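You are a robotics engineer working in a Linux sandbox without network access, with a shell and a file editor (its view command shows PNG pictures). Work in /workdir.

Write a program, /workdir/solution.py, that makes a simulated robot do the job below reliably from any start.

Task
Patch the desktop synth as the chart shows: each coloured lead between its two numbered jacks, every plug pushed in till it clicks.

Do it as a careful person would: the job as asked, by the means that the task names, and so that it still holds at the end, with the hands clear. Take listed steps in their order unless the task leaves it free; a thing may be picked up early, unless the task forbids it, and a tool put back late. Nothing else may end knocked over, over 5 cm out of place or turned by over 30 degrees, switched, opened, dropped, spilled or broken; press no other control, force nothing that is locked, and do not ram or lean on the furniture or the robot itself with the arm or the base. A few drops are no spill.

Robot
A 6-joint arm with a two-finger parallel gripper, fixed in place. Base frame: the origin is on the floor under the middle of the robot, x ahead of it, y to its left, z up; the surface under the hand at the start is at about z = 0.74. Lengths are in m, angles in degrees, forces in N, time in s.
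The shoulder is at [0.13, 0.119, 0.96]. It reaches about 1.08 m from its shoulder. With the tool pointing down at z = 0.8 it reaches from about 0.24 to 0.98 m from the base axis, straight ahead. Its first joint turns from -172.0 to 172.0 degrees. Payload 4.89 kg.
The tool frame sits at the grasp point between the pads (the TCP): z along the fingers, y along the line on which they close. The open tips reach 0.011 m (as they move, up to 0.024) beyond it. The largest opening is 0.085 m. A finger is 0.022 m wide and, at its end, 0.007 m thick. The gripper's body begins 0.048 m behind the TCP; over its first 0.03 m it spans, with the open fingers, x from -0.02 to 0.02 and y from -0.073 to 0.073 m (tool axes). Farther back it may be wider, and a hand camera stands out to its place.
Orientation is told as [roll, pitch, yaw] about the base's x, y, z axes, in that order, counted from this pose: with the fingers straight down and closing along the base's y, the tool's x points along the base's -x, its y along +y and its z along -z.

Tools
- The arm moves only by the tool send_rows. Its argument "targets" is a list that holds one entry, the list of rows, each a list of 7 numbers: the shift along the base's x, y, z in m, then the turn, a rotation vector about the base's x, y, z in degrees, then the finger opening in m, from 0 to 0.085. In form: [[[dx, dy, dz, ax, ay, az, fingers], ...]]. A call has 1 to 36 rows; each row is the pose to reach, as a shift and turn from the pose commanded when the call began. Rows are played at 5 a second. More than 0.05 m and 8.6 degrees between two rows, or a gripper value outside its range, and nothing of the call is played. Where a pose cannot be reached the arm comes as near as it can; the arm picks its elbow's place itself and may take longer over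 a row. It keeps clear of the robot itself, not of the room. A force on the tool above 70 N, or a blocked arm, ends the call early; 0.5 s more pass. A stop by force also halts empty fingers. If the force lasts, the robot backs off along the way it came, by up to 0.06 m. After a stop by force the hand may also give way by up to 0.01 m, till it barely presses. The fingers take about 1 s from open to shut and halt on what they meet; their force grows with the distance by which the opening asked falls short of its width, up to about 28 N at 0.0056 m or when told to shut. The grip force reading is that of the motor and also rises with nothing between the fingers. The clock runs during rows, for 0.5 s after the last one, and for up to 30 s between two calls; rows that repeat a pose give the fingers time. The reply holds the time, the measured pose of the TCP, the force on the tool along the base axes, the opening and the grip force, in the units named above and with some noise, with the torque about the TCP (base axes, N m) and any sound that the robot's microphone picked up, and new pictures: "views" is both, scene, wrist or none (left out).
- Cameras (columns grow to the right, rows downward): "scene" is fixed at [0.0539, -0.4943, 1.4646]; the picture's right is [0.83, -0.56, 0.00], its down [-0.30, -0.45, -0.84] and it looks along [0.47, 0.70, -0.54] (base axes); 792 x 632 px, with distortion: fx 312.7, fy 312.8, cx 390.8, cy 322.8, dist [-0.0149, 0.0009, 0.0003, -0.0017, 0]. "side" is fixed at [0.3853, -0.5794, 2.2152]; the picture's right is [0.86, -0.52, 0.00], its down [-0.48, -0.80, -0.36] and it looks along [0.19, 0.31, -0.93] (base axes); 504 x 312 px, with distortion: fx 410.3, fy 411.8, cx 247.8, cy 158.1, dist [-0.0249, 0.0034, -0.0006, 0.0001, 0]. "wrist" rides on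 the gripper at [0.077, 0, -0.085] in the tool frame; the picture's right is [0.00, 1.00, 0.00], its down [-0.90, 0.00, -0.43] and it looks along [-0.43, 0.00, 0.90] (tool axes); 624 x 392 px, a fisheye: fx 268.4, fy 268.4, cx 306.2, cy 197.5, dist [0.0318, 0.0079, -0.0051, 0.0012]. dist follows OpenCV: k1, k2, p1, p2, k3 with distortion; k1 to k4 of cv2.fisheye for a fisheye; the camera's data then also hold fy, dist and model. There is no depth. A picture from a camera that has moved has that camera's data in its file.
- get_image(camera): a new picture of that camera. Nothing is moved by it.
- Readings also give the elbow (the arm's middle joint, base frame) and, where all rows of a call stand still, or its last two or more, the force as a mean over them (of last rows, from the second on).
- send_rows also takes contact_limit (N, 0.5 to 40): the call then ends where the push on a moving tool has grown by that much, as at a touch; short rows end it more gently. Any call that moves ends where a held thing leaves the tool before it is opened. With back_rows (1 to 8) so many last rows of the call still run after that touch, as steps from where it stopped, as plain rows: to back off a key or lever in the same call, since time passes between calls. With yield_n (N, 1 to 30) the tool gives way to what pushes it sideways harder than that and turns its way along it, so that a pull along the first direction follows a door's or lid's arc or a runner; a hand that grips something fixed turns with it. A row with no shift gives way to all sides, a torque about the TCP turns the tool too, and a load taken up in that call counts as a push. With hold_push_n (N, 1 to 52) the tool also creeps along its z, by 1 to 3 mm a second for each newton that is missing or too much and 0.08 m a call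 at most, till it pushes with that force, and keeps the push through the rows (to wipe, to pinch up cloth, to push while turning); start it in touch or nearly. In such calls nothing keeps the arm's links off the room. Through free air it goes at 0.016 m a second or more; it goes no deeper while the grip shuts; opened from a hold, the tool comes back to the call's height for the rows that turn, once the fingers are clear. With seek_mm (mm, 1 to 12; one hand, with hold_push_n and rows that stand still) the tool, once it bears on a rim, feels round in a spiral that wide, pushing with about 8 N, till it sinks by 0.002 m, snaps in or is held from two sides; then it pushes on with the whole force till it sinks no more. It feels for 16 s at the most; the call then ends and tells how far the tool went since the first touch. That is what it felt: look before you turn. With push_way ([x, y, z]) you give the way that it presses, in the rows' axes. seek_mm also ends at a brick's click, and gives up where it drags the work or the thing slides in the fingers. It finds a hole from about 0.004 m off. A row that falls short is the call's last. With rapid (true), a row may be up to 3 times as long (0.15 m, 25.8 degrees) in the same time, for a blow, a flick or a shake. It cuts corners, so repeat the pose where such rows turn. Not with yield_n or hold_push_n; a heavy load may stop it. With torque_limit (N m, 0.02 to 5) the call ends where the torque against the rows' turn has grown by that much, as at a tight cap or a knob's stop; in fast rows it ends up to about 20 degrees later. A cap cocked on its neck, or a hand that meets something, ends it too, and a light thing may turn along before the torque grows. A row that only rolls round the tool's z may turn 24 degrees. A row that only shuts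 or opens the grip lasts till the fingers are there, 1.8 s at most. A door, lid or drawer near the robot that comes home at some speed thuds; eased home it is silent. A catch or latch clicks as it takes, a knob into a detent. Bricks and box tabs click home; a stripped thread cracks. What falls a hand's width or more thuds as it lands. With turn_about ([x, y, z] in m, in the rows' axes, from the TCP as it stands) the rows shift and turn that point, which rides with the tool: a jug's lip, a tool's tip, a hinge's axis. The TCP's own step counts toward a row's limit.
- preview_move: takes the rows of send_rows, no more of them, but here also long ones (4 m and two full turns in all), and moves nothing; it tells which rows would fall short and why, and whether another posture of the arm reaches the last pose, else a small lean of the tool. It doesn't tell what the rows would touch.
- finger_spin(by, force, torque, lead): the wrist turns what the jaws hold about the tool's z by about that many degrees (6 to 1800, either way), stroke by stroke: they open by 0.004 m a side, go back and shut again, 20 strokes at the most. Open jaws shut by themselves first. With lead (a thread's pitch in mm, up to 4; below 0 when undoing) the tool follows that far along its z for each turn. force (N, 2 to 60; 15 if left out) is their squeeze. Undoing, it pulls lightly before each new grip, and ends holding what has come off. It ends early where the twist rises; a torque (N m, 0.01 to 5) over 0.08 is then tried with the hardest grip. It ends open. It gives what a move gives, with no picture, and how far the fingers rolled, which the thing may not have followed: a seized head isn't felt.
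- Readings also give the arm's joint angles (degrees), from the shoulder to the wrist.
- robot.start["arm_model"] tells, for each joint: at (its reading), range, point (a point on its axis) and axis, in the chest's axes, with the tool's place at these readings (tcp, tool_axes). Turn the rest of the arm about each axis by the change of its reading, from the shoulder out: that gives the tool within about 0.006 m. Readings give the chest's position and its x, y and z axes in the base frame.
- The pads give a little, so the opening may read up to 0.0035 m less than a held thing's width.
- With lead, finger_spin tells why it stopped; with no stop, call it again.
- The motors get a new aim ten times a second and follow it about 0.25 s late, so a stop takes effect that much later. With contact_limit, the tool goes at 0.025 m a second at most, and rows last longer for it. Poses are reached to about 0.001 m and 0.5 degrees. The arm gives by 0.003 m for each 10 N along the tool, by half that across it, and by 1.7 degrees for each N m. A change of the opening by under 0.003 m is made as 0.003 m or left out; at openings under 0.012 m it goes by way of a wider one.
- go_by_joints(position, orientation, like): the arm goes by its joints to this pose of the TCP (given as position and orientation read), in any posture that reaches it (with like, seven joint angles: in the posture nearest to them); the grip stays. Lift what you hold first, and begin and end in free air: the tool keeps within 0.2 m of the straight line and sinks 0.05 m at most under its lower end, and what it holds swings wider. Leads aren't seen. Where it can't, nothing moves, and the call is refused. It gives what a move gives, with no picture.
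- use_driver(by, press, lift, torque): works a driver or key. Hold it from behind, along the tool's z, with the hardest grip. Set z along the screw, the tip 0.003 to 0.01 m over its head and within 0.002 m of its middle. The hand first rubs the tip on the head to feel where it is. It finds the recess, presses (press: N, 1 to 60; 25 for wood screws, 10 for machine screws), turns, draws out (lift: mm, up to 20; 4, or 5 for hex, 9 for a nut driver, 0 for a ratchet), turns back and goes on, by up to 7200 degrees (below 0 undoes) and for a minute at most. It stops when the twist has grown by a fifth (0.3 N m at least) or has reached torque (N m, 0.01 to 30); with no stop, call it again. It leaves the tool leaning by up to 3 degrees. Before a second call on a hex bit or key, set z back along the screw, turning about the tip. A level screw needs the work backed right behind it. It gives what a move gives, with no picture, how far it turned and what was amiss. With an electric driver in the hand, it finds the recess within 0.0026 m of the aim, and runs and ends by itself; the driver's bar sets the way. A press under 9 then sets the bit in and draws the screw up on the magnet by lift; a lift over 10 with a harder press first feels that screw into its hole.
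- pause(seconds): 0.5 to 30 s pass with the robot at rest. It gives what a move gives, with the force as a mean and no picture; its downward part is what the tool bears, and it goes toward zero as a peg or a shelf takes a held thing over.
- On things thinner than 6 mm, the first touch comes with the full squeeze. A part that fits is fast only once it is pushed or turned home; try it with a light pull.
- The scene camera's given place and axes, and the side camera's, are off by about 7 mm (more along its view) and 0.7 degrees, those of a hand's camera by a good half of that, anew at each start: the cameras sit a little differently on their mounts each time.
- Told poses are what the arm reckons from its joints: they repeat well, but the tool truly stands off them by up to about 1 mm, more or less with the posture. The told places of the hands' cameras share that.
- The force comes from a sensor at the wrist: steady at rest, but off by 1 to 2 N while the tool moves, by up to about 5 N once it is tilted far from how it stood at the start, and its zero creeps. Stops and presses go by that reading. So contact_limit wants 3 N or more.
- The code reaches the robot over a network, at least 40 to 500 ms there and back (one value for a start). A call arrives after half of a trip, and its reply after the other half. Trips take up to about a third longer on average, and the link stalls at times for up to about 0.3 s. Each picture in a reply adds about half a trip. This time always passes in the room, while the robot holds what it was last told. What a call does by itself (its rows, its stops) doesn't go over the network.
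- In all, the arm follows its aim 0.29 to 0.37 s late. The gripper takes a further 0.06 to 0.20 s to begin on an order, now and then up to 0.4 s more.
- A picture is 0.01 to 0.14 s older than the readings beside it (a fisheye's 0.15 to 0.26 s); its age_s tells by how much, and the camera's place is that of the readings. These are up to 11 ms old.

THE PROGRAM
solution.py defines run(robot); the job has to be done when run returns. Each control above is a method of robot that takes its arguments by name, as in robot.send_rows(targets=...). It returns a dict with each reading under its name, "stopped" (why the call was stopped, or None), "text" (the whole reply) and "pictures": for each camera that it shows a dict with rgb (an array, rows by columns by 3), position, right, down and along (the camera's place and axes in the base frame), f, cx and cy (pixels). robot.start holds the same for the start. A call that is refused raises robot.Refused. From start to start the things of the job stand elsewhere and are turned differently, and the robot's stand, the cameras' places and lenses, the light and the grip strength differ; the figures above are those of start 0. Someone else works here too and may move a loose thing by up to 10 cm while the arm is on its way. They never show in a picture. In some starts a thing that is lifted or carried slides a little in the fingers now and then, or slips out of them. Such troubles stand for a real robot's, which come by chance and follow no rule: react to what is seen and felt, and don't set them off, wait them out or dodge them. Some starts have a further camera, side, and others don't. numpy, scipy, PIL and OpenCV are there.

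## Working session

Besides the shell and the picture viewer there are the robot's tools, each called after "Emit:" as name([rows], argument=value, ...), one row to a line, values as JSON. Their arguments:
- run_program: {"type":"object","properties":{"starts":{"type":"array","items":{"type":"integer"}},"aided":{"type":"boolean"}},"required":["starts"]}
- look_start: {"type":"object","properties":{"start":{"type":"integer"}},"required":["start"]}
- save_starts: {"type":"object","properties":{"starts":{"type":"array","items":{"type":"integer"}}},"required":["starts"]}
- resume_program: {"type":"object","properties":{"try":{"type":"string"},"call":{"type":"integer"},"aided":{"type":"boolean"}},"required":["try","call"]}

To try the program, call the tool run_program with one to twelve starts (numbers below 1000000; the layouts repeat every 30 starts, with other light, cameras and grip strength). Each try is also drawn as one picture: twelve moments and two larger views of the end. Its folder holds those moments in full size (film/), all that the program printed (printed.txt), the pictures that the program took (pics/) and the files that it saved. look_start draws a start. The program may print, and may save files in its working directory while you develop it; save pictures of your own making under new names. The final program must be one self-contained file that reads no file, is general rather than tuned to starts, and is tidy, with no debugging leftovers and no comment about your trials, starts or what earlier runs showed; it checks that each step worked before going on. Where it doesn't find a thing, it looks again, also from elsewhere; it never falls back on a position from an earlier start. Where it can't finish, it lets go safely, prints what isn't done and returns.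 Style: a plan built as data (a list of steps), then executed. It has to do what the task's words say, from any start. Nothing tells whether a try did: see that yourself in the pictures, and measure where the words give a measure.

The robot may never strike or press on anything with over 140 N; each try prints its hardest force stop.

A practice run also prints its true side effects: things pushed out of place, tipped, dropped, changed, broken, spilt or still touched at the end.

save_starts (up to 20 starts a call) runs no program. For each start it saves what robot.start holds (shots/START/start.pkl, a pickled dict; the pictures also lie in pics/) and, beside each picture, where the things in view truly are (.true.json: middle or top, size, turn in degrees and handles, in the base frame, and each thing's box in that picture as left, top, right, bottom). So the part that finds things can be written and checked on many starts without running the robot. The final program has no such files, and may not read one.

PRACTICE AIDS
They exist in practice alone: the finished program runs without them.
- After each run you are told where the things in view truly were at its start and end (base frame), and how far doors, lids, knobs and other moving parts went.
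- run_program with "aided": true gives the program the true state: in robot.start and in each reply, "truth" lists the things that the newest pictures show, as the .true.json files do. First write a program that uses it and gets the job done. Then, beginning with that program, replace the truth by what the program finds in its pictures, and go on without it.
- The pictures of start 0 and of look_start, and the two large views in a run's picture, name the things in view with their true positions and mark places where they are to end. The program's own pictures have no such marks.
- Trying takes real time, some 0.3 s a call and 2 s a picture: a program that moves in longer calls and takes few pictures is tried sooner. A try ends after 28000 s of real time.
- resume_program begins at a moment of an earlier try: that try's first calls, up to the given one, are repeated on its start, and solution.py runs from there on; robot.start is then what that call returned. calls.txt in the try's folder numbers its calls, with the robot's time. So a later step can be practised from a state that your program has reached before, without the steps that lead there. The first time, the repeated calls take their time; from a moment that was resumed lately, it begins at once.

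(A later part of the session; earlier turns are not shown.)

Emit:
run_program(starts=[104,105,106,107,108,109,111,112,113,118], aided=false)

```text
start 104: the program ran to its end; ended at 631 s after 242 calls; force stops 0; side effects: none; picture: runs/030_start104/film.png
truly, at the start (base frame, m): red synth lead middle [0.693, 0.244, 0.758]; red synth plug middle [0.796, 0.265, 0.762], turned -90.0 degrees; red synth plug middle [0.797, 0.225, 0.762], turned -90.0 degrees; yellow synth lead middle [0.694, 0.165, 0.758]; yellow synth plug middle [0.797, 0.185, 0.762], turned -90.0 degrees; yellow synth plug middle [0.797, 0.145, 0.762], turned -90.0 degrees; blue synth lead middle [0.694, 0.085, 0.758]; blue synth plug middle [0.797, 0.105, 0.762], turned -90.0 degrees; blue synth plug middle [0.797, 0.065, 0.762], turned -90.0 degrees; green synth lead middle [0.696, -0.488, 0.758]; green synth plug middle [0.8, -0.467, 0.762], turned -90.0 degrees; green synth plug middle [0.8, -0.507, 0.762], turned -90.0 degrees; white synth lead middle [0.697, -0.57, 0.758]; white synth plug middle [0.8, -0.549, 0.762], turned -90.0 degrees; white synth plug middle [0.8, -0.589, 0.762], turned -90.0 degrees
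truly, at the end (base frame, m): red synth lead middle [0.442, -0.035, 0.773]; red synth plug middle [0.538, 0.0, 0.8], turned -90.0 degrees; red synth plug middle [0.538, -0.068, 0.8], turned -90.0 degrees; yellow synth lead middle [0.443, -0.135, 0.771]; yellow synth plug middle [0.538, -0.102, 0.8], turned -90.0 degrees; yellow synth plug middle [0.539, -0.17, 0.8], turned -90.0 degrees; blue synth lead middle [0.443, -0.186, 0.774]; blue synth plug middle [0.539, -0.136, 0.8], turned -90.0 degrees; blue synth plug middle [0.539, -0.238, 0.8], turned -90.0 degrees; green synth lead middle [0.443, -0.305, 0.772]; green synth plug middle [0.539, -0.272, 0.8], turned -90.0 degrees; green synth plug middle [0.54, -0.34, 0.8], turned -90.0 degrees; white synth lead middle [0.443, -0.356, 0.774]; white synth plug middle [0.54, -0.306, 0.8], turned -90.0 degrees; white synth plug middle [0.54, -0.408, 0.8], turned -90.0 degrees; desktop synth middle [0.58, -0.204, 0.821], turned -90.0 degrees
truly, parts that move: kitchen scale tare button slides from 0 (shut) to 2 (open) mm: -0 at the start, -0 to -0 on the way, -0 at the end; heated propagator warmth selector turns from 0 (shut) to 150 (open) degrees: 0 at the start, 0 to 0 on the way, 0 at the end

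start 105: the program ran to its end; ended at 621 s after 256 calls; force stops 0; side effects: none; picture: runs/030_start105/film.png
truly, at the start (base frame, m): red synth lead middle [0.655, 0.287, 0.758]; red synth plug middle [0.758, 0.306, 0.762], turned -90.0 degrees; red synth plug middle [0.758, 0.266, 0.762], turned -90.0 degrees; yellow synth lead middle [0.655, 0.207, 0.758]; yellow synth plug middle [0.758, 0.226, 0.762], turned -90.0 degrees; yellow synth plug middle [0.758, 0.186, 0.762], turned -90.0 degrees; blue synth lead middle [0.654, 0.128, 0.758]; blue synth plug middle [0.758, 0.146, 0.762], turned -90.0 degrees; blue synth plug middle [0.758, 0.106, 0.762], turned -90.0 degrees; green synth lead middle [0.651, -0.445, 0.758]; green synth plug middle [0.755, -0.426, 0.762], turned -90.0 degrees; green synth plug middle [0.755, -0.466, 0.762], turned -90.0 degrees; white synth lead middle [0.651, -0.527, 0.758]; white synth plug middle [0.755, -0.508, 0.762], turned -90.0 degrees; white synth plug middle [0.754, -0.548, 0.762], turned -90.0 degrees; kitchen scale tare button middle [0.594, 0.545, 0.899], slid to -0.0 (shut 0.0, open 0.002)
truly, at the end (base frame, m): red synth lead middle [0.401, 0.009, 0.773]; red synth plug middle [0.498, 0.044, 0.8], turned -90.0 degrees; red synth plug middle [0.497, -0.024, 0.8], turned -90.0 degrees; yellow synth lead middle [0.401, -0.092, 0.771]; yellow synth plug middle [0.497, -0.058, 0.8], turned -90.0 degrees; yellow synth plug middle [0.497, -0.126, 0.8], turned -90.0 degrees; blue synth lead middle [0.401, -0.141, 0.774]; blue synth plug middle [0.497, -0.092, 0.8], turned -90.0 degrees; blue synth plug middle [0.497, -0.194, 0.8], turned -90.0 degrees; green synth lead middle [0.4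, -0.262, 0.772]; green synth plug middle [0.496, -0.228, 0.8], turned -90.0 degrees; green synth plug middle [0.496, -0.296, 0.8], turned -90.0 degrees; white synth lead middle [0.399, -0.311, 0.775]; white synth plug middle [0.496, -0.262, 0.8], turned -90.0 degrees; white synth plug middle [0.496, -0.364, 0.8], turned -90.0 degrees; desktop synth middle [0.538, -0.16, 0.821], turned -90.0 degrees
truly, parts that move: kitchen scale tare button slides from 0 (shut) to 2 (open) mm: -0 at the start, -0 to -0 on the way, -0 at the end; heated propagator lamp switch turns from 0 (shut) to 48 (open) degrees: -0 at the start, -0 to -0 on the way, -0 at the end; heated propagator warmth selector turns from 0 (shut) to 150 (open) degrees: 0 at the start, 0 to 0 on the way, 0 at the end

start 106: the program ran to its end; ended at 576 s after 248 calls; force stops 0; side effects: none; picture: runs/030_start106/film.png
truly, at the start (base frame, m): red synth lead middle [0.583, 0.341, 0.758]; red synth plug middle [0.686, 0.362, 0.762], turned -89.0 degrees; red synth plug middle [0.687, 0.322, 0.762], turned -89.0 degrees; yellow synth lead middle [0.584, 0.261, 0.758]; yellow synth plug middle [0.687, 0.282, 0.762], turned -89.0 degrees; yellow synth plug middle [0.688, 0.242, 0.762], turned -89.0 degrees; blue synth lead middle [0.585, 0.182, 0.758]; blue synth plug middle [0.688, 0.202, 0.762], turned -89.0 degrees; blue synth plug middle [0.689, 0.162, 0.762], turned -89.0 degrees; green synth lead middle [0.592, -0.391, 0.758]; green synth plug middle [0.696, -0.37, 0.762], turned -89.0 degrees; green synth plug middle [0.696, -0.41, 0.762], turned -89.0 degrees; white synth lead middle [0.594, -0.473, 0.758]; white synth plug middle [0.697, -0.452, 0.762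], turned -89.0 degrees; white synth plug middle [0.697, -0.492, 0.762], turned -89.0 degrees; desktop synth middle [0.473, -0.109, 0.821], turned -89.0 degrees
truly, at the end (base frame, m): red synth lead middle [0.334, 0.056, 0.774]; red synth plug middle [0.43, 0.095, 0.8], turned -89.0 degrees; red synth plug middle [0.431, 0.027, 0.8], turned -89.0 degrees; yellow synth lead middle [0.343, -0.039, 0.774]; yellow synth plug middle [0.432, -0.075, 0.8], turned -89.0 degrees; yellow synth plug middle [0.431, -0.007, 0.8], turned -89.0 degrees; blue synth lead middle [0.337, -0.092, 0.773]; blue synth plug middle [0.432, -0.041, 0.8], turned -89.0 degrees; blue synth plug middle [0.433, -0.143, 0.8], turned -89.0 degrees; green synth lead middle [0.338, -0.211, 0.772]; green synth plug middle [0.434, -0.177, 0.8], turned -89.0 degrees; green synth plug middle [0.435, -0.245, 0.8], turned -89.0 degrees; white synth lead middle [0.338, -0.262, 0.774]; white synth plug middle [0.433, -0.211, 0.8], turned -89.0 degrees; white synth plug middle [0.436, -0.313, 0.8], turned -89.0 degrees; desktop synth middle [0.474, -0.109, 0.821], turned -89.0 degrees
truly, parts that move: heated propagator lamp switch turns from 0 (shut) to 48 (open) degrees: -0 at the start, -0 to -0 on the way, -0 at the end

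start 107: the program ran to its end; ended at 550 s after 242 calls; force stops 0; side effects: none; picture: runs/030_start107/film.png
truly, at the start (base frame, m): red synth lead middle [0.699, 0.257, 0.758]; red synth plug middle [0.802, 0.278, 0.762], turned -90.0 degrees; red synth plug middle [0.802, 0.237, 0.762], turned -90.0 degrees; yellow synth lead middle [0.699, 0.177, 0.758]; yellow synth plug middle [0.802, 0.198, 0.762], turned -90.0 degrees; yellow synth plug middle [0.802, 0.158, 0.762], turned -90.0 degrees; blue synth lead middle [0.699, 0.098, 0.758]; blue synth plug middle [0.802, 0.118, 0.762], turned -90.0 degrees; blue synth plug middle [0.802, 0.078, 0.762], turned -90.0 degrees; green synth lead middle [0.7, -0.475, 0.758]; green synth plug middle [0.804, -0.454, 0.762], turned -90.0 degrees; green synth plug middle [0.804, -0.495, 0.762], turned -90.0 degrees; white synth lead middle [0.7, -0.557, 0.758]; white synth plug middle [0.804, -0.536, 0.762], turned -90.0 degrees; white synth plug middle [0.804, -0.577, 0.762], turned -90.0 degrees; desktop synth middle [0.584, -0.191, 0.821], turned -90.0 degrees
truly, at the end (base frame, m): red synth lead middle [0.446, -0.022, 0.772]; red synth plug middle [0.543, 0.013, 0.8], turned -90.0 degrees; red synth plug middle [0.543, -0.055, 0.8], turned -90.0 degrees; yellow synth lead middle [0.447, -0.123, 0.772]; yellow synth plug middle [0.543, -0.089, 0.8], turned -90.0 degrees; yellow synth plug middle [0.543, -0.157, 0.8], turned -90.0 degrees; blue synth lead middle [0.447, -0.172, 0.774]; blue synth plug middle [0.543, -0.123, 0.8], turned -90.0 degrees; blue synth plug middle [0.543, -0.225, 0.8], turned -90.0 degrees; green synth lead middle [0.447, -0.292, 0.772]; green synth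 plug middle [0.544, -0.259, 0.8], turned -90.0 degrees; green synth plug middle [0.544, -0.327, 0.8], turned -90.0 degrees; white synth lead middle [0.447, -0.342, 0.774]; white synth plug middle [0.544, -0.293, 0.8], turned -90.0 degrees; white synth plug middle [0.544, -0.395, 0.8], turned -90.0 degrees; desktop synth middle [0.584, -0.191, 0.821], turned -90.0 degrees
truly, parts that move: kitchen scale tare button slides from 0 (shut) to 2 (open) mm: -0 at the start, -0 to -0 on the way, -0 at the end; heated propagator lamp switch turns from 0 (shut) to 48 (open) degrees: -0 at the start, -0 to -0 on the way, -0 at the end

start 108: the program ran to its end; ended at 647 s after 267 calls; force stops 0; side effects: none; picture: runs/030_start108/film.png
truly, at the start (base frame, m): red synth lead middle [0.616, 0.208, 0.758]; red synth plug middle [0.719, 0.228, 0.762], turned -90.0 degrees; red synth plug middle [0.719, 0.188, 0.762], turned -90.0 degrees; yellow synth lead middle [0.616, 0.128, 0.758]; yellow synth plug middle [0.719, 0.148, 0.762], turned -90.0 degrees; yellow synth plug middle [0.719, 0.108, 0.762], turned -90.0 degrees; blue synth lead middle [0.616, 0.049, 0.758]; blue synth plug middle [0.719, 0.068, 0.762], turned -90.0 degrees; blue synth plug middle [0.719, 0.028, 0.762], turned -90.0 degrees; green synth lead middle [0.615, -0.524, 0.758]; green synth plug middle [0.719, -0.504, 0.762], turned -90.0 degrees; green synth plug middle [0.719, -0.544, 0.762], turned -90.0 degrees; white synth lead middle [0.615, -0.606, 0.758]; white synth plug middle [0.719, -0.586, 0.762], turned -90.0 degrees; white synth plug middle [0.719, -0.626, 0.762], turned -90.0 degrees; desktop synth middle [0.5, -0.24, 0.821], turned -90.0 degrees
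truly, at the end (base frame, m): red synth lead middle [0.374, -0.091, 0.779]; red synth plug middle [0.459, -0.104, 0.8], turned -90.0 degrees; red synth plug middle [0.459, -0.036, 0.8], turned -90.0 degrees; yellow synth lead middle [0.364, -0.172, 0.771]; yellow synth plug middle [0.459, -0.138, 0.8], turned -90.0 degrees; yellow synth plug middle [0.459, -0.206, 0.8], turned -90.0 degrees; blue synth lead middle [0.363, -0.222, 0.775]; blue synth plug middle [0.459, -0.172, 0.8], turned -90.0 degrees; blue synth plug middle [0.46, -0.274, 0.8], turned -90.0 degrees; green synth lead middle [0.363, -0.341, 0.772]; green synth plug middle [0.459, -0.308, 0.8], turned -90.0 degrees; green synth plug middle [0.459, -0.376, 0.8], turned -90.0 degrees; white synth lead middle [0.362, -0.392, 0.775]; white synth plug middle [0.459, -0.342, 0.8], turned -90.0 degrees; white synth plug middle [0.46, -0.444, 0.8], turned -91.0 degrees; desktop synth middle [0.501, -0.24, 0.821], turned -90.0 degrees

start 109: the program ran to its end; ended at 567 s after 240 calls; force stops 0; side effects: none; picture: runs/030_start109/film.png
truly, at the start (base frame, m): red synth lead middle [0.59, 0.244, 0.758]; red synth plug middle [0.693, 0.265, 0.762], turned -90.0 degrees; red synth plug middle [0.693, 0.225, 0.762], turned -90.0 degrees; yellow synth lead middle [0.59, 0.164, 0.758]; yellow synth plug middle [0.693, 0.185, 0.762], turned -90.0 degrees; yellow synth plug middle [0.694, 0.145, 0.762], turned -90.0 degrees; blue synth lead middle [0.59, 0.085, 0.758]; blue synth plug middle [0.694, 0.105, 0.762], turned -90.0 degrees; blue synth plug middle [0.694, 0.065, 0.762], turned -90.0 degrees; green synth lead middle [0.592, -0.488, 0.758]; green synth plug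 middle [0.695, -0.467, 0.762], turned -90.0 degrees; green synth plug middle [0.695, -0.507, 0.762], turned -90.0 degrees; white synth lead middle [0.592, -0.57, 0.758]; white synth plug middle [0.696, -0.549, 0.762], turned -90.0 degrees; white synth plug middle [0.696, -0.589, 0.762], turned -90.0 degrees; cress seedling middle [0.25, -0.77, 0.913], turned 80.0 degrees
truly, at the end (base frame, m): red synth lead middle [0.347, -0.043, 0.775]; red synth plug middle [0.434, 0.0, 0.8], turned -90.0 degrees; red synth plug middle [0.435, -0.068, 0.8], turned -90.0 degrees; yellow synth lead middle [0.339, -0.135, 0.772]; yellow synth plug middle [0.435, -0.102, 0.8], turned -90.0 degrees; yellow synth plug middle [0.435, -0.17, 0.8], turned -90.0 degrees; blue synth lead middle [0.339, -0.186, 0.774]; blue synth plug middle [0.435, -0.136, 0.8], turned -90.0 degrees; blue synth plug middle [0.435, -0.238, 0.8], turned -90.0 degrees; green synth lead middle [0.339, -0.305, 0.772]; green synth plug middle [0.435, -0.272, 0.8], turned -90.0 degrees; green synth plug middle [0.436, -0.34, 0.8], turned -90.0 degrees; white synth lead middle [0.339, -0.356, 0.774]; white synth plug middle [0.435, -0.306, 0.8], turned -90.0 degrees; white synth plug middle [0.436, -0.408, 0.8], turned -90.0 degrees; desktop synth middle [0.476, -0.204, 0.821], turned -90.0 degrees
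truly, parts that move: kitchen scale tare button slides from 0 (shut) to 2 (open) mm: -0 at the start, -0 to -0 on the way, -0 at the end; heated propagator lamp switch turns from 0 (shut) to 48 (open) degrees: -0 at the start, -0 to -0 on the way, -0 at the end

start 111: the program ran to its end; ended at 580 s after 238 calls; force stops 0; side effects: none; picture: runs/030_start111/film.png
truly, at the start (base frame, m): red synth lead middle [0.733, 0.297, 0.758]; red synth plug middle [0.836, 0.32, 0.762], turned -88.0 degrees; red synth plug middle [0.837, 0.28, 0.762], turned -88.0 degrees; yellow synth lead middle [0.735, 0.217, 0.758]; yellow synth plug middle [0.838, 0.24, 0.762], turned -88.0 degrees; yellow synth plug middle [0.839, 0.2, 0.762], turned -88.0 degrees; blue synth lead middle [0.737, 0.138, 0.758]; blue synth plug middle [0.84, 0.16, 0.762], turned -88.0 degrees; blue synth plug middle [0.841, 0.12, 0.762], turned -88.0 degrees; green synth lead middle [0.754, -0.435, 0.758]; green synth plug middle [0.857, -0.412, 0.762], turned -88.0 degrees; green synth plug middle [0.858, -0.452, 0.762], turned -88.0 degrees; white synth lead middle [0.756, -0.517, 0.758]; white synth plug middle [0.859, -0.494, 0.762], turned -88.0 degrees; white synth plug middle [0.86, -0.534, 0.762], turned -88.0 degrees; desktop synth middle [0.63, -0.154, 0.821], turned -88.0 degrees
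truly, at the end (base frame, m): red synth lead middle [0.488, 0.01, 0.773]; red synth plug middle [0.584, 0.049, 0.8], turned -88.0 degrees; red synth plug middle [0.586, -0.019, 0.8], turned -88.0 degrees; yellow synth lead middle [0.492, -0.089, 0.771]; yellow synth plug middle [0.587, -0.053, 0.8], turned -88.0 degrees; yellow synth plug middle [0.589, -0.121, 0.8], turned -88.0 degrees; blue synth lead middle [0.493, -0.139, 0.774]; blue synth plug middle [0.588, -0.087, 0.8], turned -88.0 degrees; blue synth plug middle [0.59, -0.189, 0.8], turned -88.0 degrees; green synth lead middle [0.496, -0.26, 0.772]; green synth plug middle [0.591, -0.223, 0.8], turned -89.0 degrees; green synth plug middle [0.593, -0.291, 0.8], turned -88.0 degrees; white synth lead middle [0.497, -0.309, 0.775]; white synth plug middle [0.592, -0.257, 0.8], turned -88.0 degrees; white synth plug middle [0.595, -0.359, 0.8], turned -89.0 degrees; desktop synth middle [0.631, -0.154, 0.821], turned -88.0 degrees
truly, parts that move: heated propagator lamp switch turns from 0 (shut) to 48 (open) degrees: -0 at the start, -0 to -0 on the way, -0 at the end; heated propagator warmth selector turns from 0 (shut) to 150 (open) degrees: 0 at the start, 0 to 0 on the way, 0 at the end

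start 112: the program ran to its end; ended at 582 s after 248 calls; force stops 0; side effects: none; picture: runs/030_start112/film.png
truly, at the start (base frame, m): red synth lead middle [0.587, 0.259, 0.758]; red synth plug middle [0.69, 0.279, 0.762], turned -90.0 degrees; red synth plug middle [0.69, 0.239, 0.762], turned -90.0 degrees; yellow synth lead middle [0.588, 0.179, 0.758]; yellow synth plug middle [0.691, 0.2, 0.762], turned -90.0 degrees; yellow synth plug middle [0.691, 0.16, 0.762], turned -90.0 degrees; blue synth lead middle [0.588, 0.099, 0.758]; blue synth plug middle [0.691, 0.12, 0.762], turned -90.0 degrees; blue synth plug middle [0.692, 0.08, 0.762], turned -90.0 degrees; green synth lead middle [0.592, -0.473, 0.758]; green synth plug middle [0.696, -0.452, 0.762], turned -90.0 degrees; green synth plug middle [0.696, -0.492, 0.762], turned -90.0 degrees; white synth lead middle [0.593, -0.555, 0.758]; white synth plug middle [0.697, -0.534, 0.762], turned -90.0 degrees; white synth plug middle [0.697, -0.574, 0.762], turned -90.0 degrees
truly, at the end (base frame, m): red synth lead middle [0.346, -0.029, 0.775]; red synth plug middle [0.433, 0.013, 0.8], turned -90.0 degrees; red synth plug middle [0.433, -0.055, 0.8], turned -90.0 degrees; yellow synth lead middle [0.338, -0.122, 0.771]; yellow synth plug middle [0.433, -0.089, 0.8], turned -90.0 degrees; yellow synth plug middle [0.434, -0.157, 0.8], turned -89.0 degrees; blue synth lead middle [0.338, -0.173, 0.774]; blue synth plug middle [0.434, -0.123, 0.8], turned -89.0 degrees; blue synth plug middle [0.435, -0.225, 0.8], turned -89.0 degrees; green synth lead middle [0.339, -0.292, 0.772]; green synth plug middle [0.435, -0.259, 0.8], turned -89.0 degrees; green synth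 plug middle [0.436, -0.327, 0.8], turned -89.0 degrees; white synth lead middle [0.339, -0.343, 0.774]; white synth plug middle [0.435, -0.293, 0.8], turned -89.0 degrees; white synth plug middle [0.436, -0.395, 0.8], turned -89.0 degrees; desktop synth middle [0.475, -0.19, 0.821], turned -90.0 degrees
truly, parts that move: kitchen scale tare button slides from 0 (shut) to 2 (open) mm: -0 at the start, -0 to -0 on the way, -0 at the end

start 113: the program ran to its end; ended at 673 s after 312 calls; force stops 0; side effects: none; picture: runs/030_start113/film.png
truly, at the start (base frame, m): red synth lead middle [0.571, 0.315, 0.758]; red synth plug middle [0.673, 0.34, 0.762], turned -87.0 degrees; red synth plug middle [0.675, 0.3, 0.762], turned -87.0 degrees; yellow synth lead middle [0.575, 0.235, 0.758]; yellow synth plug middle [0.677, 0.26, 0.762], turned -87.0 degrees; yellow synth plug middle [0.679, 0.22, 0.762], turned -87.0 degrees; blue synth lead middle [0.579, 0.156, 0.758]; blue synth plug middle [0.681, 0.18, 0.762], turned -87.0 degrees; blue synth plug middle [0.683, 0.14, 0.762], turned -87.0 degrees; green synth lead middle [0.606, -0.416, 0.758]; green synth plug middle [0.709, -0.391, 0.762], turned -87.0 degrees; green synth plug middle [0.711, -0.431, 0.762], turned -87.0 degrees; white synth lead middle [0.61, -0.498, 0.758]; white synth plug middle [0.713, -0.473, 0.762], turned -87.0 degrees; white synth plug middle [0.715, -0.513, 0.762], turned -87.0 degrees; kitchen scale tare button middle [0.544, 0.545, 0.899], slid to -0.0 (shut 0.0, open 0.002)
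truly, at the end (base frame, m): red synth lead middle [0.34, 0.021, 0.774]; red synth plug middle [0.43, -0.004, 0.8], turned -87.0 degrees; red synth plug middle [0.427, 0.064, 0.8], turned -87.0 degrees; yellow synth lead middle [0.337, -0.072, 0.773]; yellow synth plug middle [0.432, -0.038, 0.8], turned -87.0 degrees; yellow synth plug middle [0.435, -0.106, 0.8], turned -87.0 degrees; blue synth lead middle [0.34, -0.126, 0.773]; blue synth plug middle [0.434, -0.072, 0.8], turned -87.0 degrees; blue synth plug middle [0.439, -0.174, 0.8], turned -87.0 degrees; green synth lead middle [0.345, -0.243, 0.772]; green synth plug middle [0.44, -0.208, 0.8], turned -87.0 degrees; green synth plug middle [0.444, -0.276, 0.8], turned -87.0 degrees; white synth lead middle [0.348, -0.295, 0.774]; white synth plug middle [0.442, -0.242, 0.8], turned -87.0 degrees; white synth plug middle [0.447, -0.344, 0.8], turned -87.0 degrees; desktop synth middle [0.478, -0.138, 0.821], turned -87.0 degrees
truly, parts that move: kitchen scale tare button slides from 0 (shut) to 2 (open) mm: -0 at the start, -0 to -0 on the way, -0 at the end; heated propagator lamp switch turns from 0 (shut) to 48 (open) degrees: -0 at the start, -0 to -0 on the way, -0 at the end

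start 118: the program ran to its end; ended at 563 s after 248 calls; force stops 0; side effects: none; picture: runs/030_start118/film.png
truly, at the start (base frame, m): red synth lead middle [0.71, 0.139, 0.758]; red synth plug middle [0.814, 0.154, 0.762], turned -93.0 degrees; red synth plug middle [0.812, 0.114, 0.762], turned -93.0 degrees; yellow synth lead middle [0.707, 0.059, 0.758]; yellow synth plug middle [0.81, 0.074, 0.762], turned -93.0 degrees; yellow synth plug middle [0.809, 0.034, 0.762], turned -93.0 degrees; blue synth lead middle [0.702, -0.02, 0.758]; blue synth plug middle [0.807, -0.006, 0.762], turned -93.0 degrees; blue synth plug middle [0.805, -0.046, 0.762], turned -93.0 degrees; green synth lead middle [0.675, -0.592, 0.758]; green synth plug middle [0.779, -0.577, 0.762], turned -93.0 degrees; green synth plug middle [0.777, -0.617, 0.762], turned -93.0 degrees; white synth lead middle [0.671, -0.674, 0.758]; white synth plug middle [0.775, -0.659, 0.762], turned -93.0 degrees; white synth plug middle [0.773, -0.699, 0.762], turned -93.0 degrees; desktop synth middle [0.573, -0.303, 0.821], turned -93.0 degrees
truly, at the end (base frame, m): red synth lead middle [0.444, -0.127, 0.773]; red synth plug middle [0.542, -0.097, 0.8], turned -93.0 degrees; red synth plug middle [0.539, -0.165, 0.8], turned -93.0 degrees; yellow synth lead middle [0.44, -0.228, 0.771]; yellow synth plug middle [0.537, -0.199, 0.8], turned -93.0 degrees; yellow synth plug middle [0.534, -0.267, 0.8], turned -93.0 degrees; blue synth lead middle [0.437, -0.278, 0.774]; blue synth plug middle [0.536, -0.233, 0.8], turned -93.0 degrees; blue synth plug middle [0.531, -0.335, 0.8], turned -93.0 degrees; green synth lead middle [0.431, -0.397, 0.772]; green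 synth plug middle [0.529, -0.369, 0.8], turned -93.0 degrees; green synth plug middle [0.526, -0.437, 0.8], turned -93.0 degrees; white synth lead middle [0.429, -0.449, 0.775]; white synth plug middle [0.528, -0.403, 0.8], turned -93.0 degrees; white synth plug middle [0.523, -0.505, 0.8], turned -92.0 degrees; desktop synth middle [0.574, -0.303, 0.821], turned -93.0 degrees
```

```bash
cd /workdir && for d in runs/030_*; do echo "$d: $(wc -c < $d/printed.txt) $(head -c 500 $d/printed.txt)"; done; for d in runs/028_* runs/029_* runs/030_*; do cmp -s $d/solution.py solution.py || echo "differs $d"; done; head -c 1500 runs/030_start113/calls.txt; ls runs/030_start113/pics | wc -l; ls runs/030_start111/pics | wc -l
```

```text
runs/030_start104: 0 
runs/030_start105: 0 
runs/030_start106: 0 
runs/030_start107: 0 
runs/030_start108: 0 
runs/030_start109: 0 
runs/030_start111: 0 
runs/030_start112: 0 
runs/030_start113: 0 
runs/030_start118: 0 
1 4.6 s send_rows
2 6.9 s send_rows
3 8.9 s send_rows
4 10.9 s send_rows
5 12.7 s send_rows
6 15.0 s send_rows
7 17.2 s send_rows
8 20.7 s send_rows
9 21.7 s send_rows
10 26.5 s send_rows
11 30.1 s send_rows
12 34.6 s send_rows
13 37.1 s send_rows
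14 38.6 s send_rows
15 40.8 s send_rows
16 44.2 s send_rows
17 45.1 s send_rows
18 47.1 s send_rows
19 48.2 s send_rows
20 52.6 s send_rows
21 56.2 s send_rows
22 58.0 s send_rows
23 60.3 s send_rows
24 64.5 s send_rows
25 67.3 s send_rows
26 69.3 s send_rows
27 73.4 s send_rows
28 75.0 s send_rows
29 76.6 s send_rows
30 77.5 s send_rows
31 80.9 s send_rows
32 81.8 s send_rows
33 83.4 s send_rows
34 84.8 s send_rows
35 87.2 s send_rows
36 89.4 s send_rows
37 93.5 s send_rows
38 94.9 s send_rows
39 97.0 s send_rows
40 100.5 s send_rows
41 101.5 s send_rows
42 103.4 s send_rows
43 104.6 s send_rows
44 108.1 s send_rows
45 110.1 s send_rows
46 114.2 s send_rows
47 115.7 s send_rows
48 117.3 s send_rows
49 118.2 s send_rows
50 120.3 s send_rows
51 121.3 s send_rows
52 123.0 s send_rows
53 124.4 s send_rows
54 126.8 s send_rows
55 128.6 s send_rows
56 130.9 s send_rows
57 133.4 s send_rows
58 135.2 s send_rows
59 136.2 s send_rows
60 137.9 s send_rows
61 138.9 s send_rows
62 140.4 s send_rows
63 141.8 s send_rows
64 144.2 s send_rows
65 145.8 s send_rows
66 148.1 s send_rows
67 150.7 s send_rows
68 152.6 s send_rows
69 153.6 s send_rows
70 155.4 s send_rows
71 156.4 s send_rows
72 158.3 s send_rows
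73 159.7 s send_rows
74 162.3 s send_ro136
100
```

View /workdir/runs/030_start113/film.png

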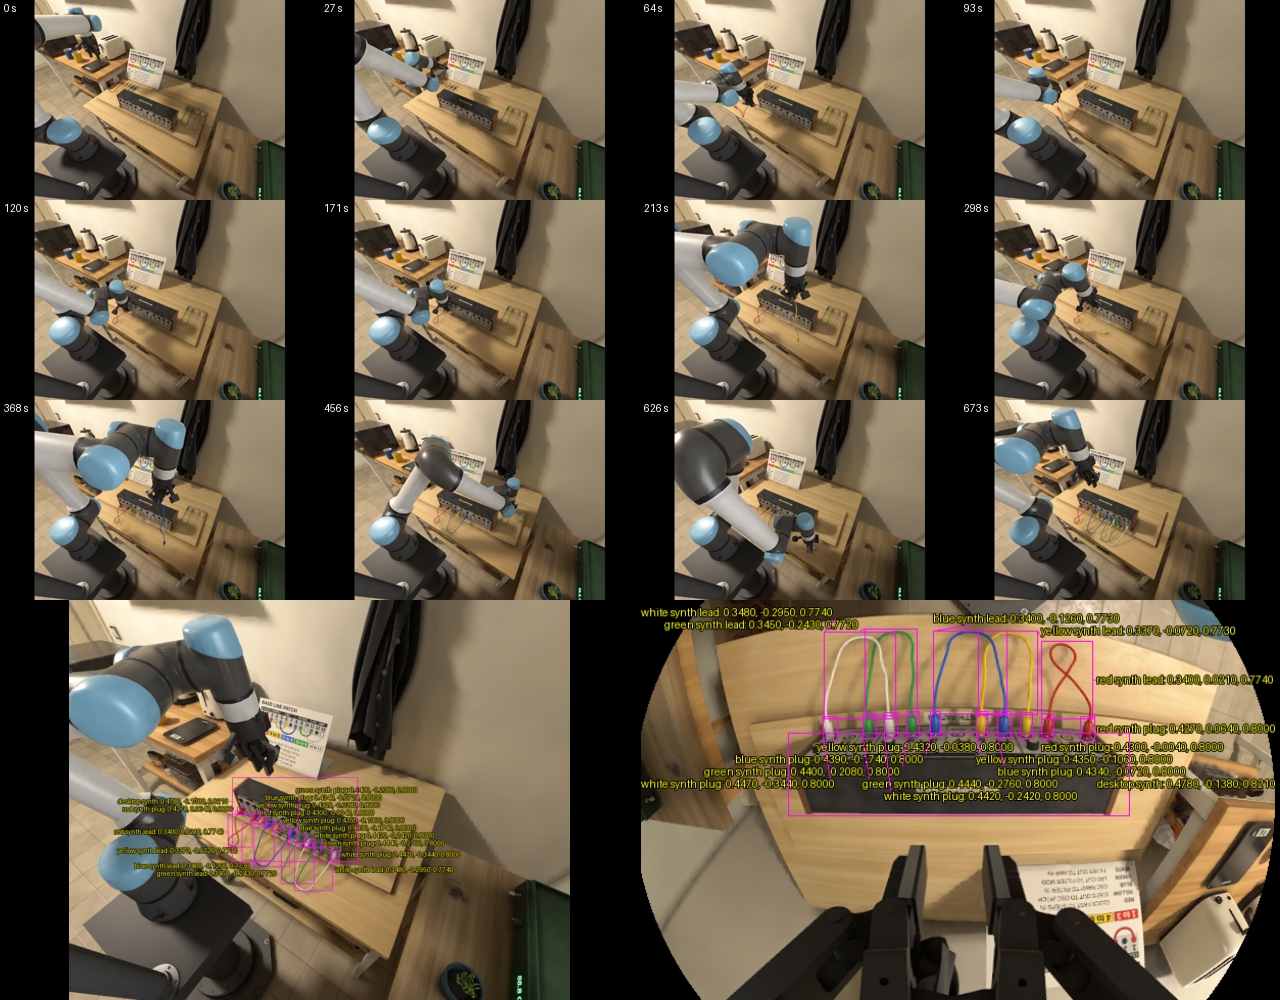

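```bash
cd /workdir && for d in runs/028_* runs/029_* runs/030_*; do echo "$d calls $(wc -l < $d/calls.txt) pics $(ls $d/pics/*.png | wc -l) printed $(wc -c < $d/printed.txt)"; done; echo; ls runs | sed 's/_.*//' | uniq -c | tr '\n' ';'; echo; for d in runs/00[0-3]_*; do echo "$d: $(wc -l < $d/calls.txt) calls, $(wc -l < $d/solution.py) lines, truth refs $(grep -c truth $d/solution.py)"; done; echo; for d in runs/017_*; do echo "$d: $(grep -c -i setback $d/printed.txt) setbacks; $(grep -i 'not done' $d/printed.txt | head -3)"; done
```

```text
runs/028_start101 calls 252 pics 52 printed 0
runs/028_start102 calls 248 pics 50 printed 0
runs/028_start110 calls 262 pics 54 printed 0
runs/028_start114 calls 248 pics 52 printed 0
runs/028_start115 calls 239 pics 50 printed 0
runs/028_start116 calls 262 pics 54 printed 0
runs/028_start117 calls 252 pics 52 printed 0
runs/028_start119 calls 238 pics 50 printed 0
runs/028_start90 calls 253 pics 52 printed 0
runs/028_start91 calls 238 pics 50 printed 0
runs/029_start100 calls 242 pics 50 printed 0
runs/029_start103 calls 238 pics 50 printed 0
runs/029_start92 calls 258 pics 52 printed 0
runs/029_start93 calls 242 pics 50 printed 0
runs/029_start94 calls 238 pics 50 printed 0
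runs/029_start95 calls 249 pics 50 printed 0
runs/029_start96 calls 239 pics 50 printed 0
runs/029_start97 calls 258 pics 54 printed 0
runs/029_start98 calls 240 pics 50 printed 0
runs/029_start99 calls 273 pics 57 printed 0
runs/030_start104 calls 242 pics 50 printed 0
runs/030_start105 calls 256 pics 52 printed 0
runs/030_start106 calls 248 pics 52 printed 0
runs/030_start107 calls 242 pics 50 printed 0
runs/030_start108 calls 267 pics 54 printed 0
runs/030_start109 calls 240 pics 52 printed 0
runs/030_start111 calls 238 pics 50 printed 0
runs/030_start112 calls 248 pics 52 printed 0
runs/030_start113 calls 312 pics 68 printed 0
runs/030_start118 calls 248 pics 52 printed 0

      1 002;      1 004;      1 005;      1 006;      4 007;      1 008;      1 009;      1 010;      8 011;      2 012;      1 013;      1 014;     12 015;      8 016;     12 017;      5 018;      1 019;      1 020;      6 021;      6 022;      1 023;      1 024;      1 025;      1 026;      6 027;     10 028;     10 029;     10 030;
runs/002_start1:  calls,  lines, truth refs 

runs/017_start64: 0 setbacks; 
runs/017_start66: 0 setbacks; 
runs/017_start67: 0 setbacks; 
runs/017_start68: 0 setbacks; 
runs/017_start70: 0 setbacks; 
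runs/017_start72: 11 setbacks; Not done: the blue plug is not home in jack 8.
Not done: the blue plug is not home in jack 5.
runs/017_start73: 0 setbacks; 
runs/017_start74: 0 setbacks; 
runs/017_start75: 0 setbacks; 
runs/017_start78: 0 setbacks; 
runs/017_start80: 50 setbacks; Not done: the white plug is not home in jack 2.
Not done: the red plug is not home in jack 3.
Not done: the red plug is not home in jack 5.
runs/017_start81: 0 setbacks; bash: runs/002_start1/calls.txt: No such file or directory
bash: runs/002_start1/solution.py: No such file or directory
grep: runs/002_start1/solution.py: No such file or directory
```

```bash
cd /workdir && ls -la runs | head -20; ls runs/002_start1 | head; for d in runs/004_* runs/005_* runs/006_*; do echo "$d: $(wc -l < $d/calls.txt) calls, $(wc -l < $d/solution.py) lines, truth refs $(grep -c truth $d/solution.py)"; done; cmp solution.py v/final_b.py && echo "final in place"; grep -nE "open\(|imread|imwrite|truth|pickle|\.save|DEBUG" solution.py
```

```text
total 488
drwxr-xr-x 116 agent agent  4096 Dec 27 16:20 .
drwxr-xr-x   9 agent agent  4096 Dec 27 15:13 ..
drwxr-xr-x   3 agent agent  4096 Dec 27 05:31 002_start1
drwxr-xr-x   4 agent agent  4096 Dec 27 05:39 004_start0
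drwxr-xr-x   4 agent agent  4096 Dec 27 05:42 005_start0
drwxr-xr-x   4 agent agent  4096 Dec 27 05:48 006_start0
drwxr-xr-x   4 agent agent  4096 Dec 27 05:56 007_start1
drwxr-xr-x   4 agent agent  4096 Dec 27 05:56 007_start11
drwxr-xr-x   4 agent agent  4096 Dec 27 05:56 007_start17
drwxr-xr-x   4 agent agent  4096 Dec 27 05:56 007_start9
drwxr-xr-x   4 agent agent  4096 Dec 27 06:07 008_start0
drwxr-xr-x   4 agent agent  4096 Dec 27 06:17 009_start0
drwxr-xr-x   4 agent agent  4096 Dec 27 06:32 010_start0
drwxr-xr-x   4 agent agent  4096 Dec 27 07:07 011_start0
drwxr-xr-x   4 agent agent  4096 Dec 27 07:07 011_start1
drwxr-xr-x   4 agent agent  4096 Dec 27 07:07 011_start11
drwxr-xr-x   4 agent agent  4096 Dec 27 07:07 011_start16
drwxr-xr-x   4 agent agent  4096 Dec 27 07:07 011_start2
drwxr-xr-x   4 agent agent  4096 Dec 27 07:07 011_start3
pics
runs/004_start0: 27 calls, 57 lines, truth refs 1
runs/005_start0: 38 calls, 45 lines, truth refs 0
runs/006_start0: 41 calls, 69 lines, truth refs 1
final in place
```

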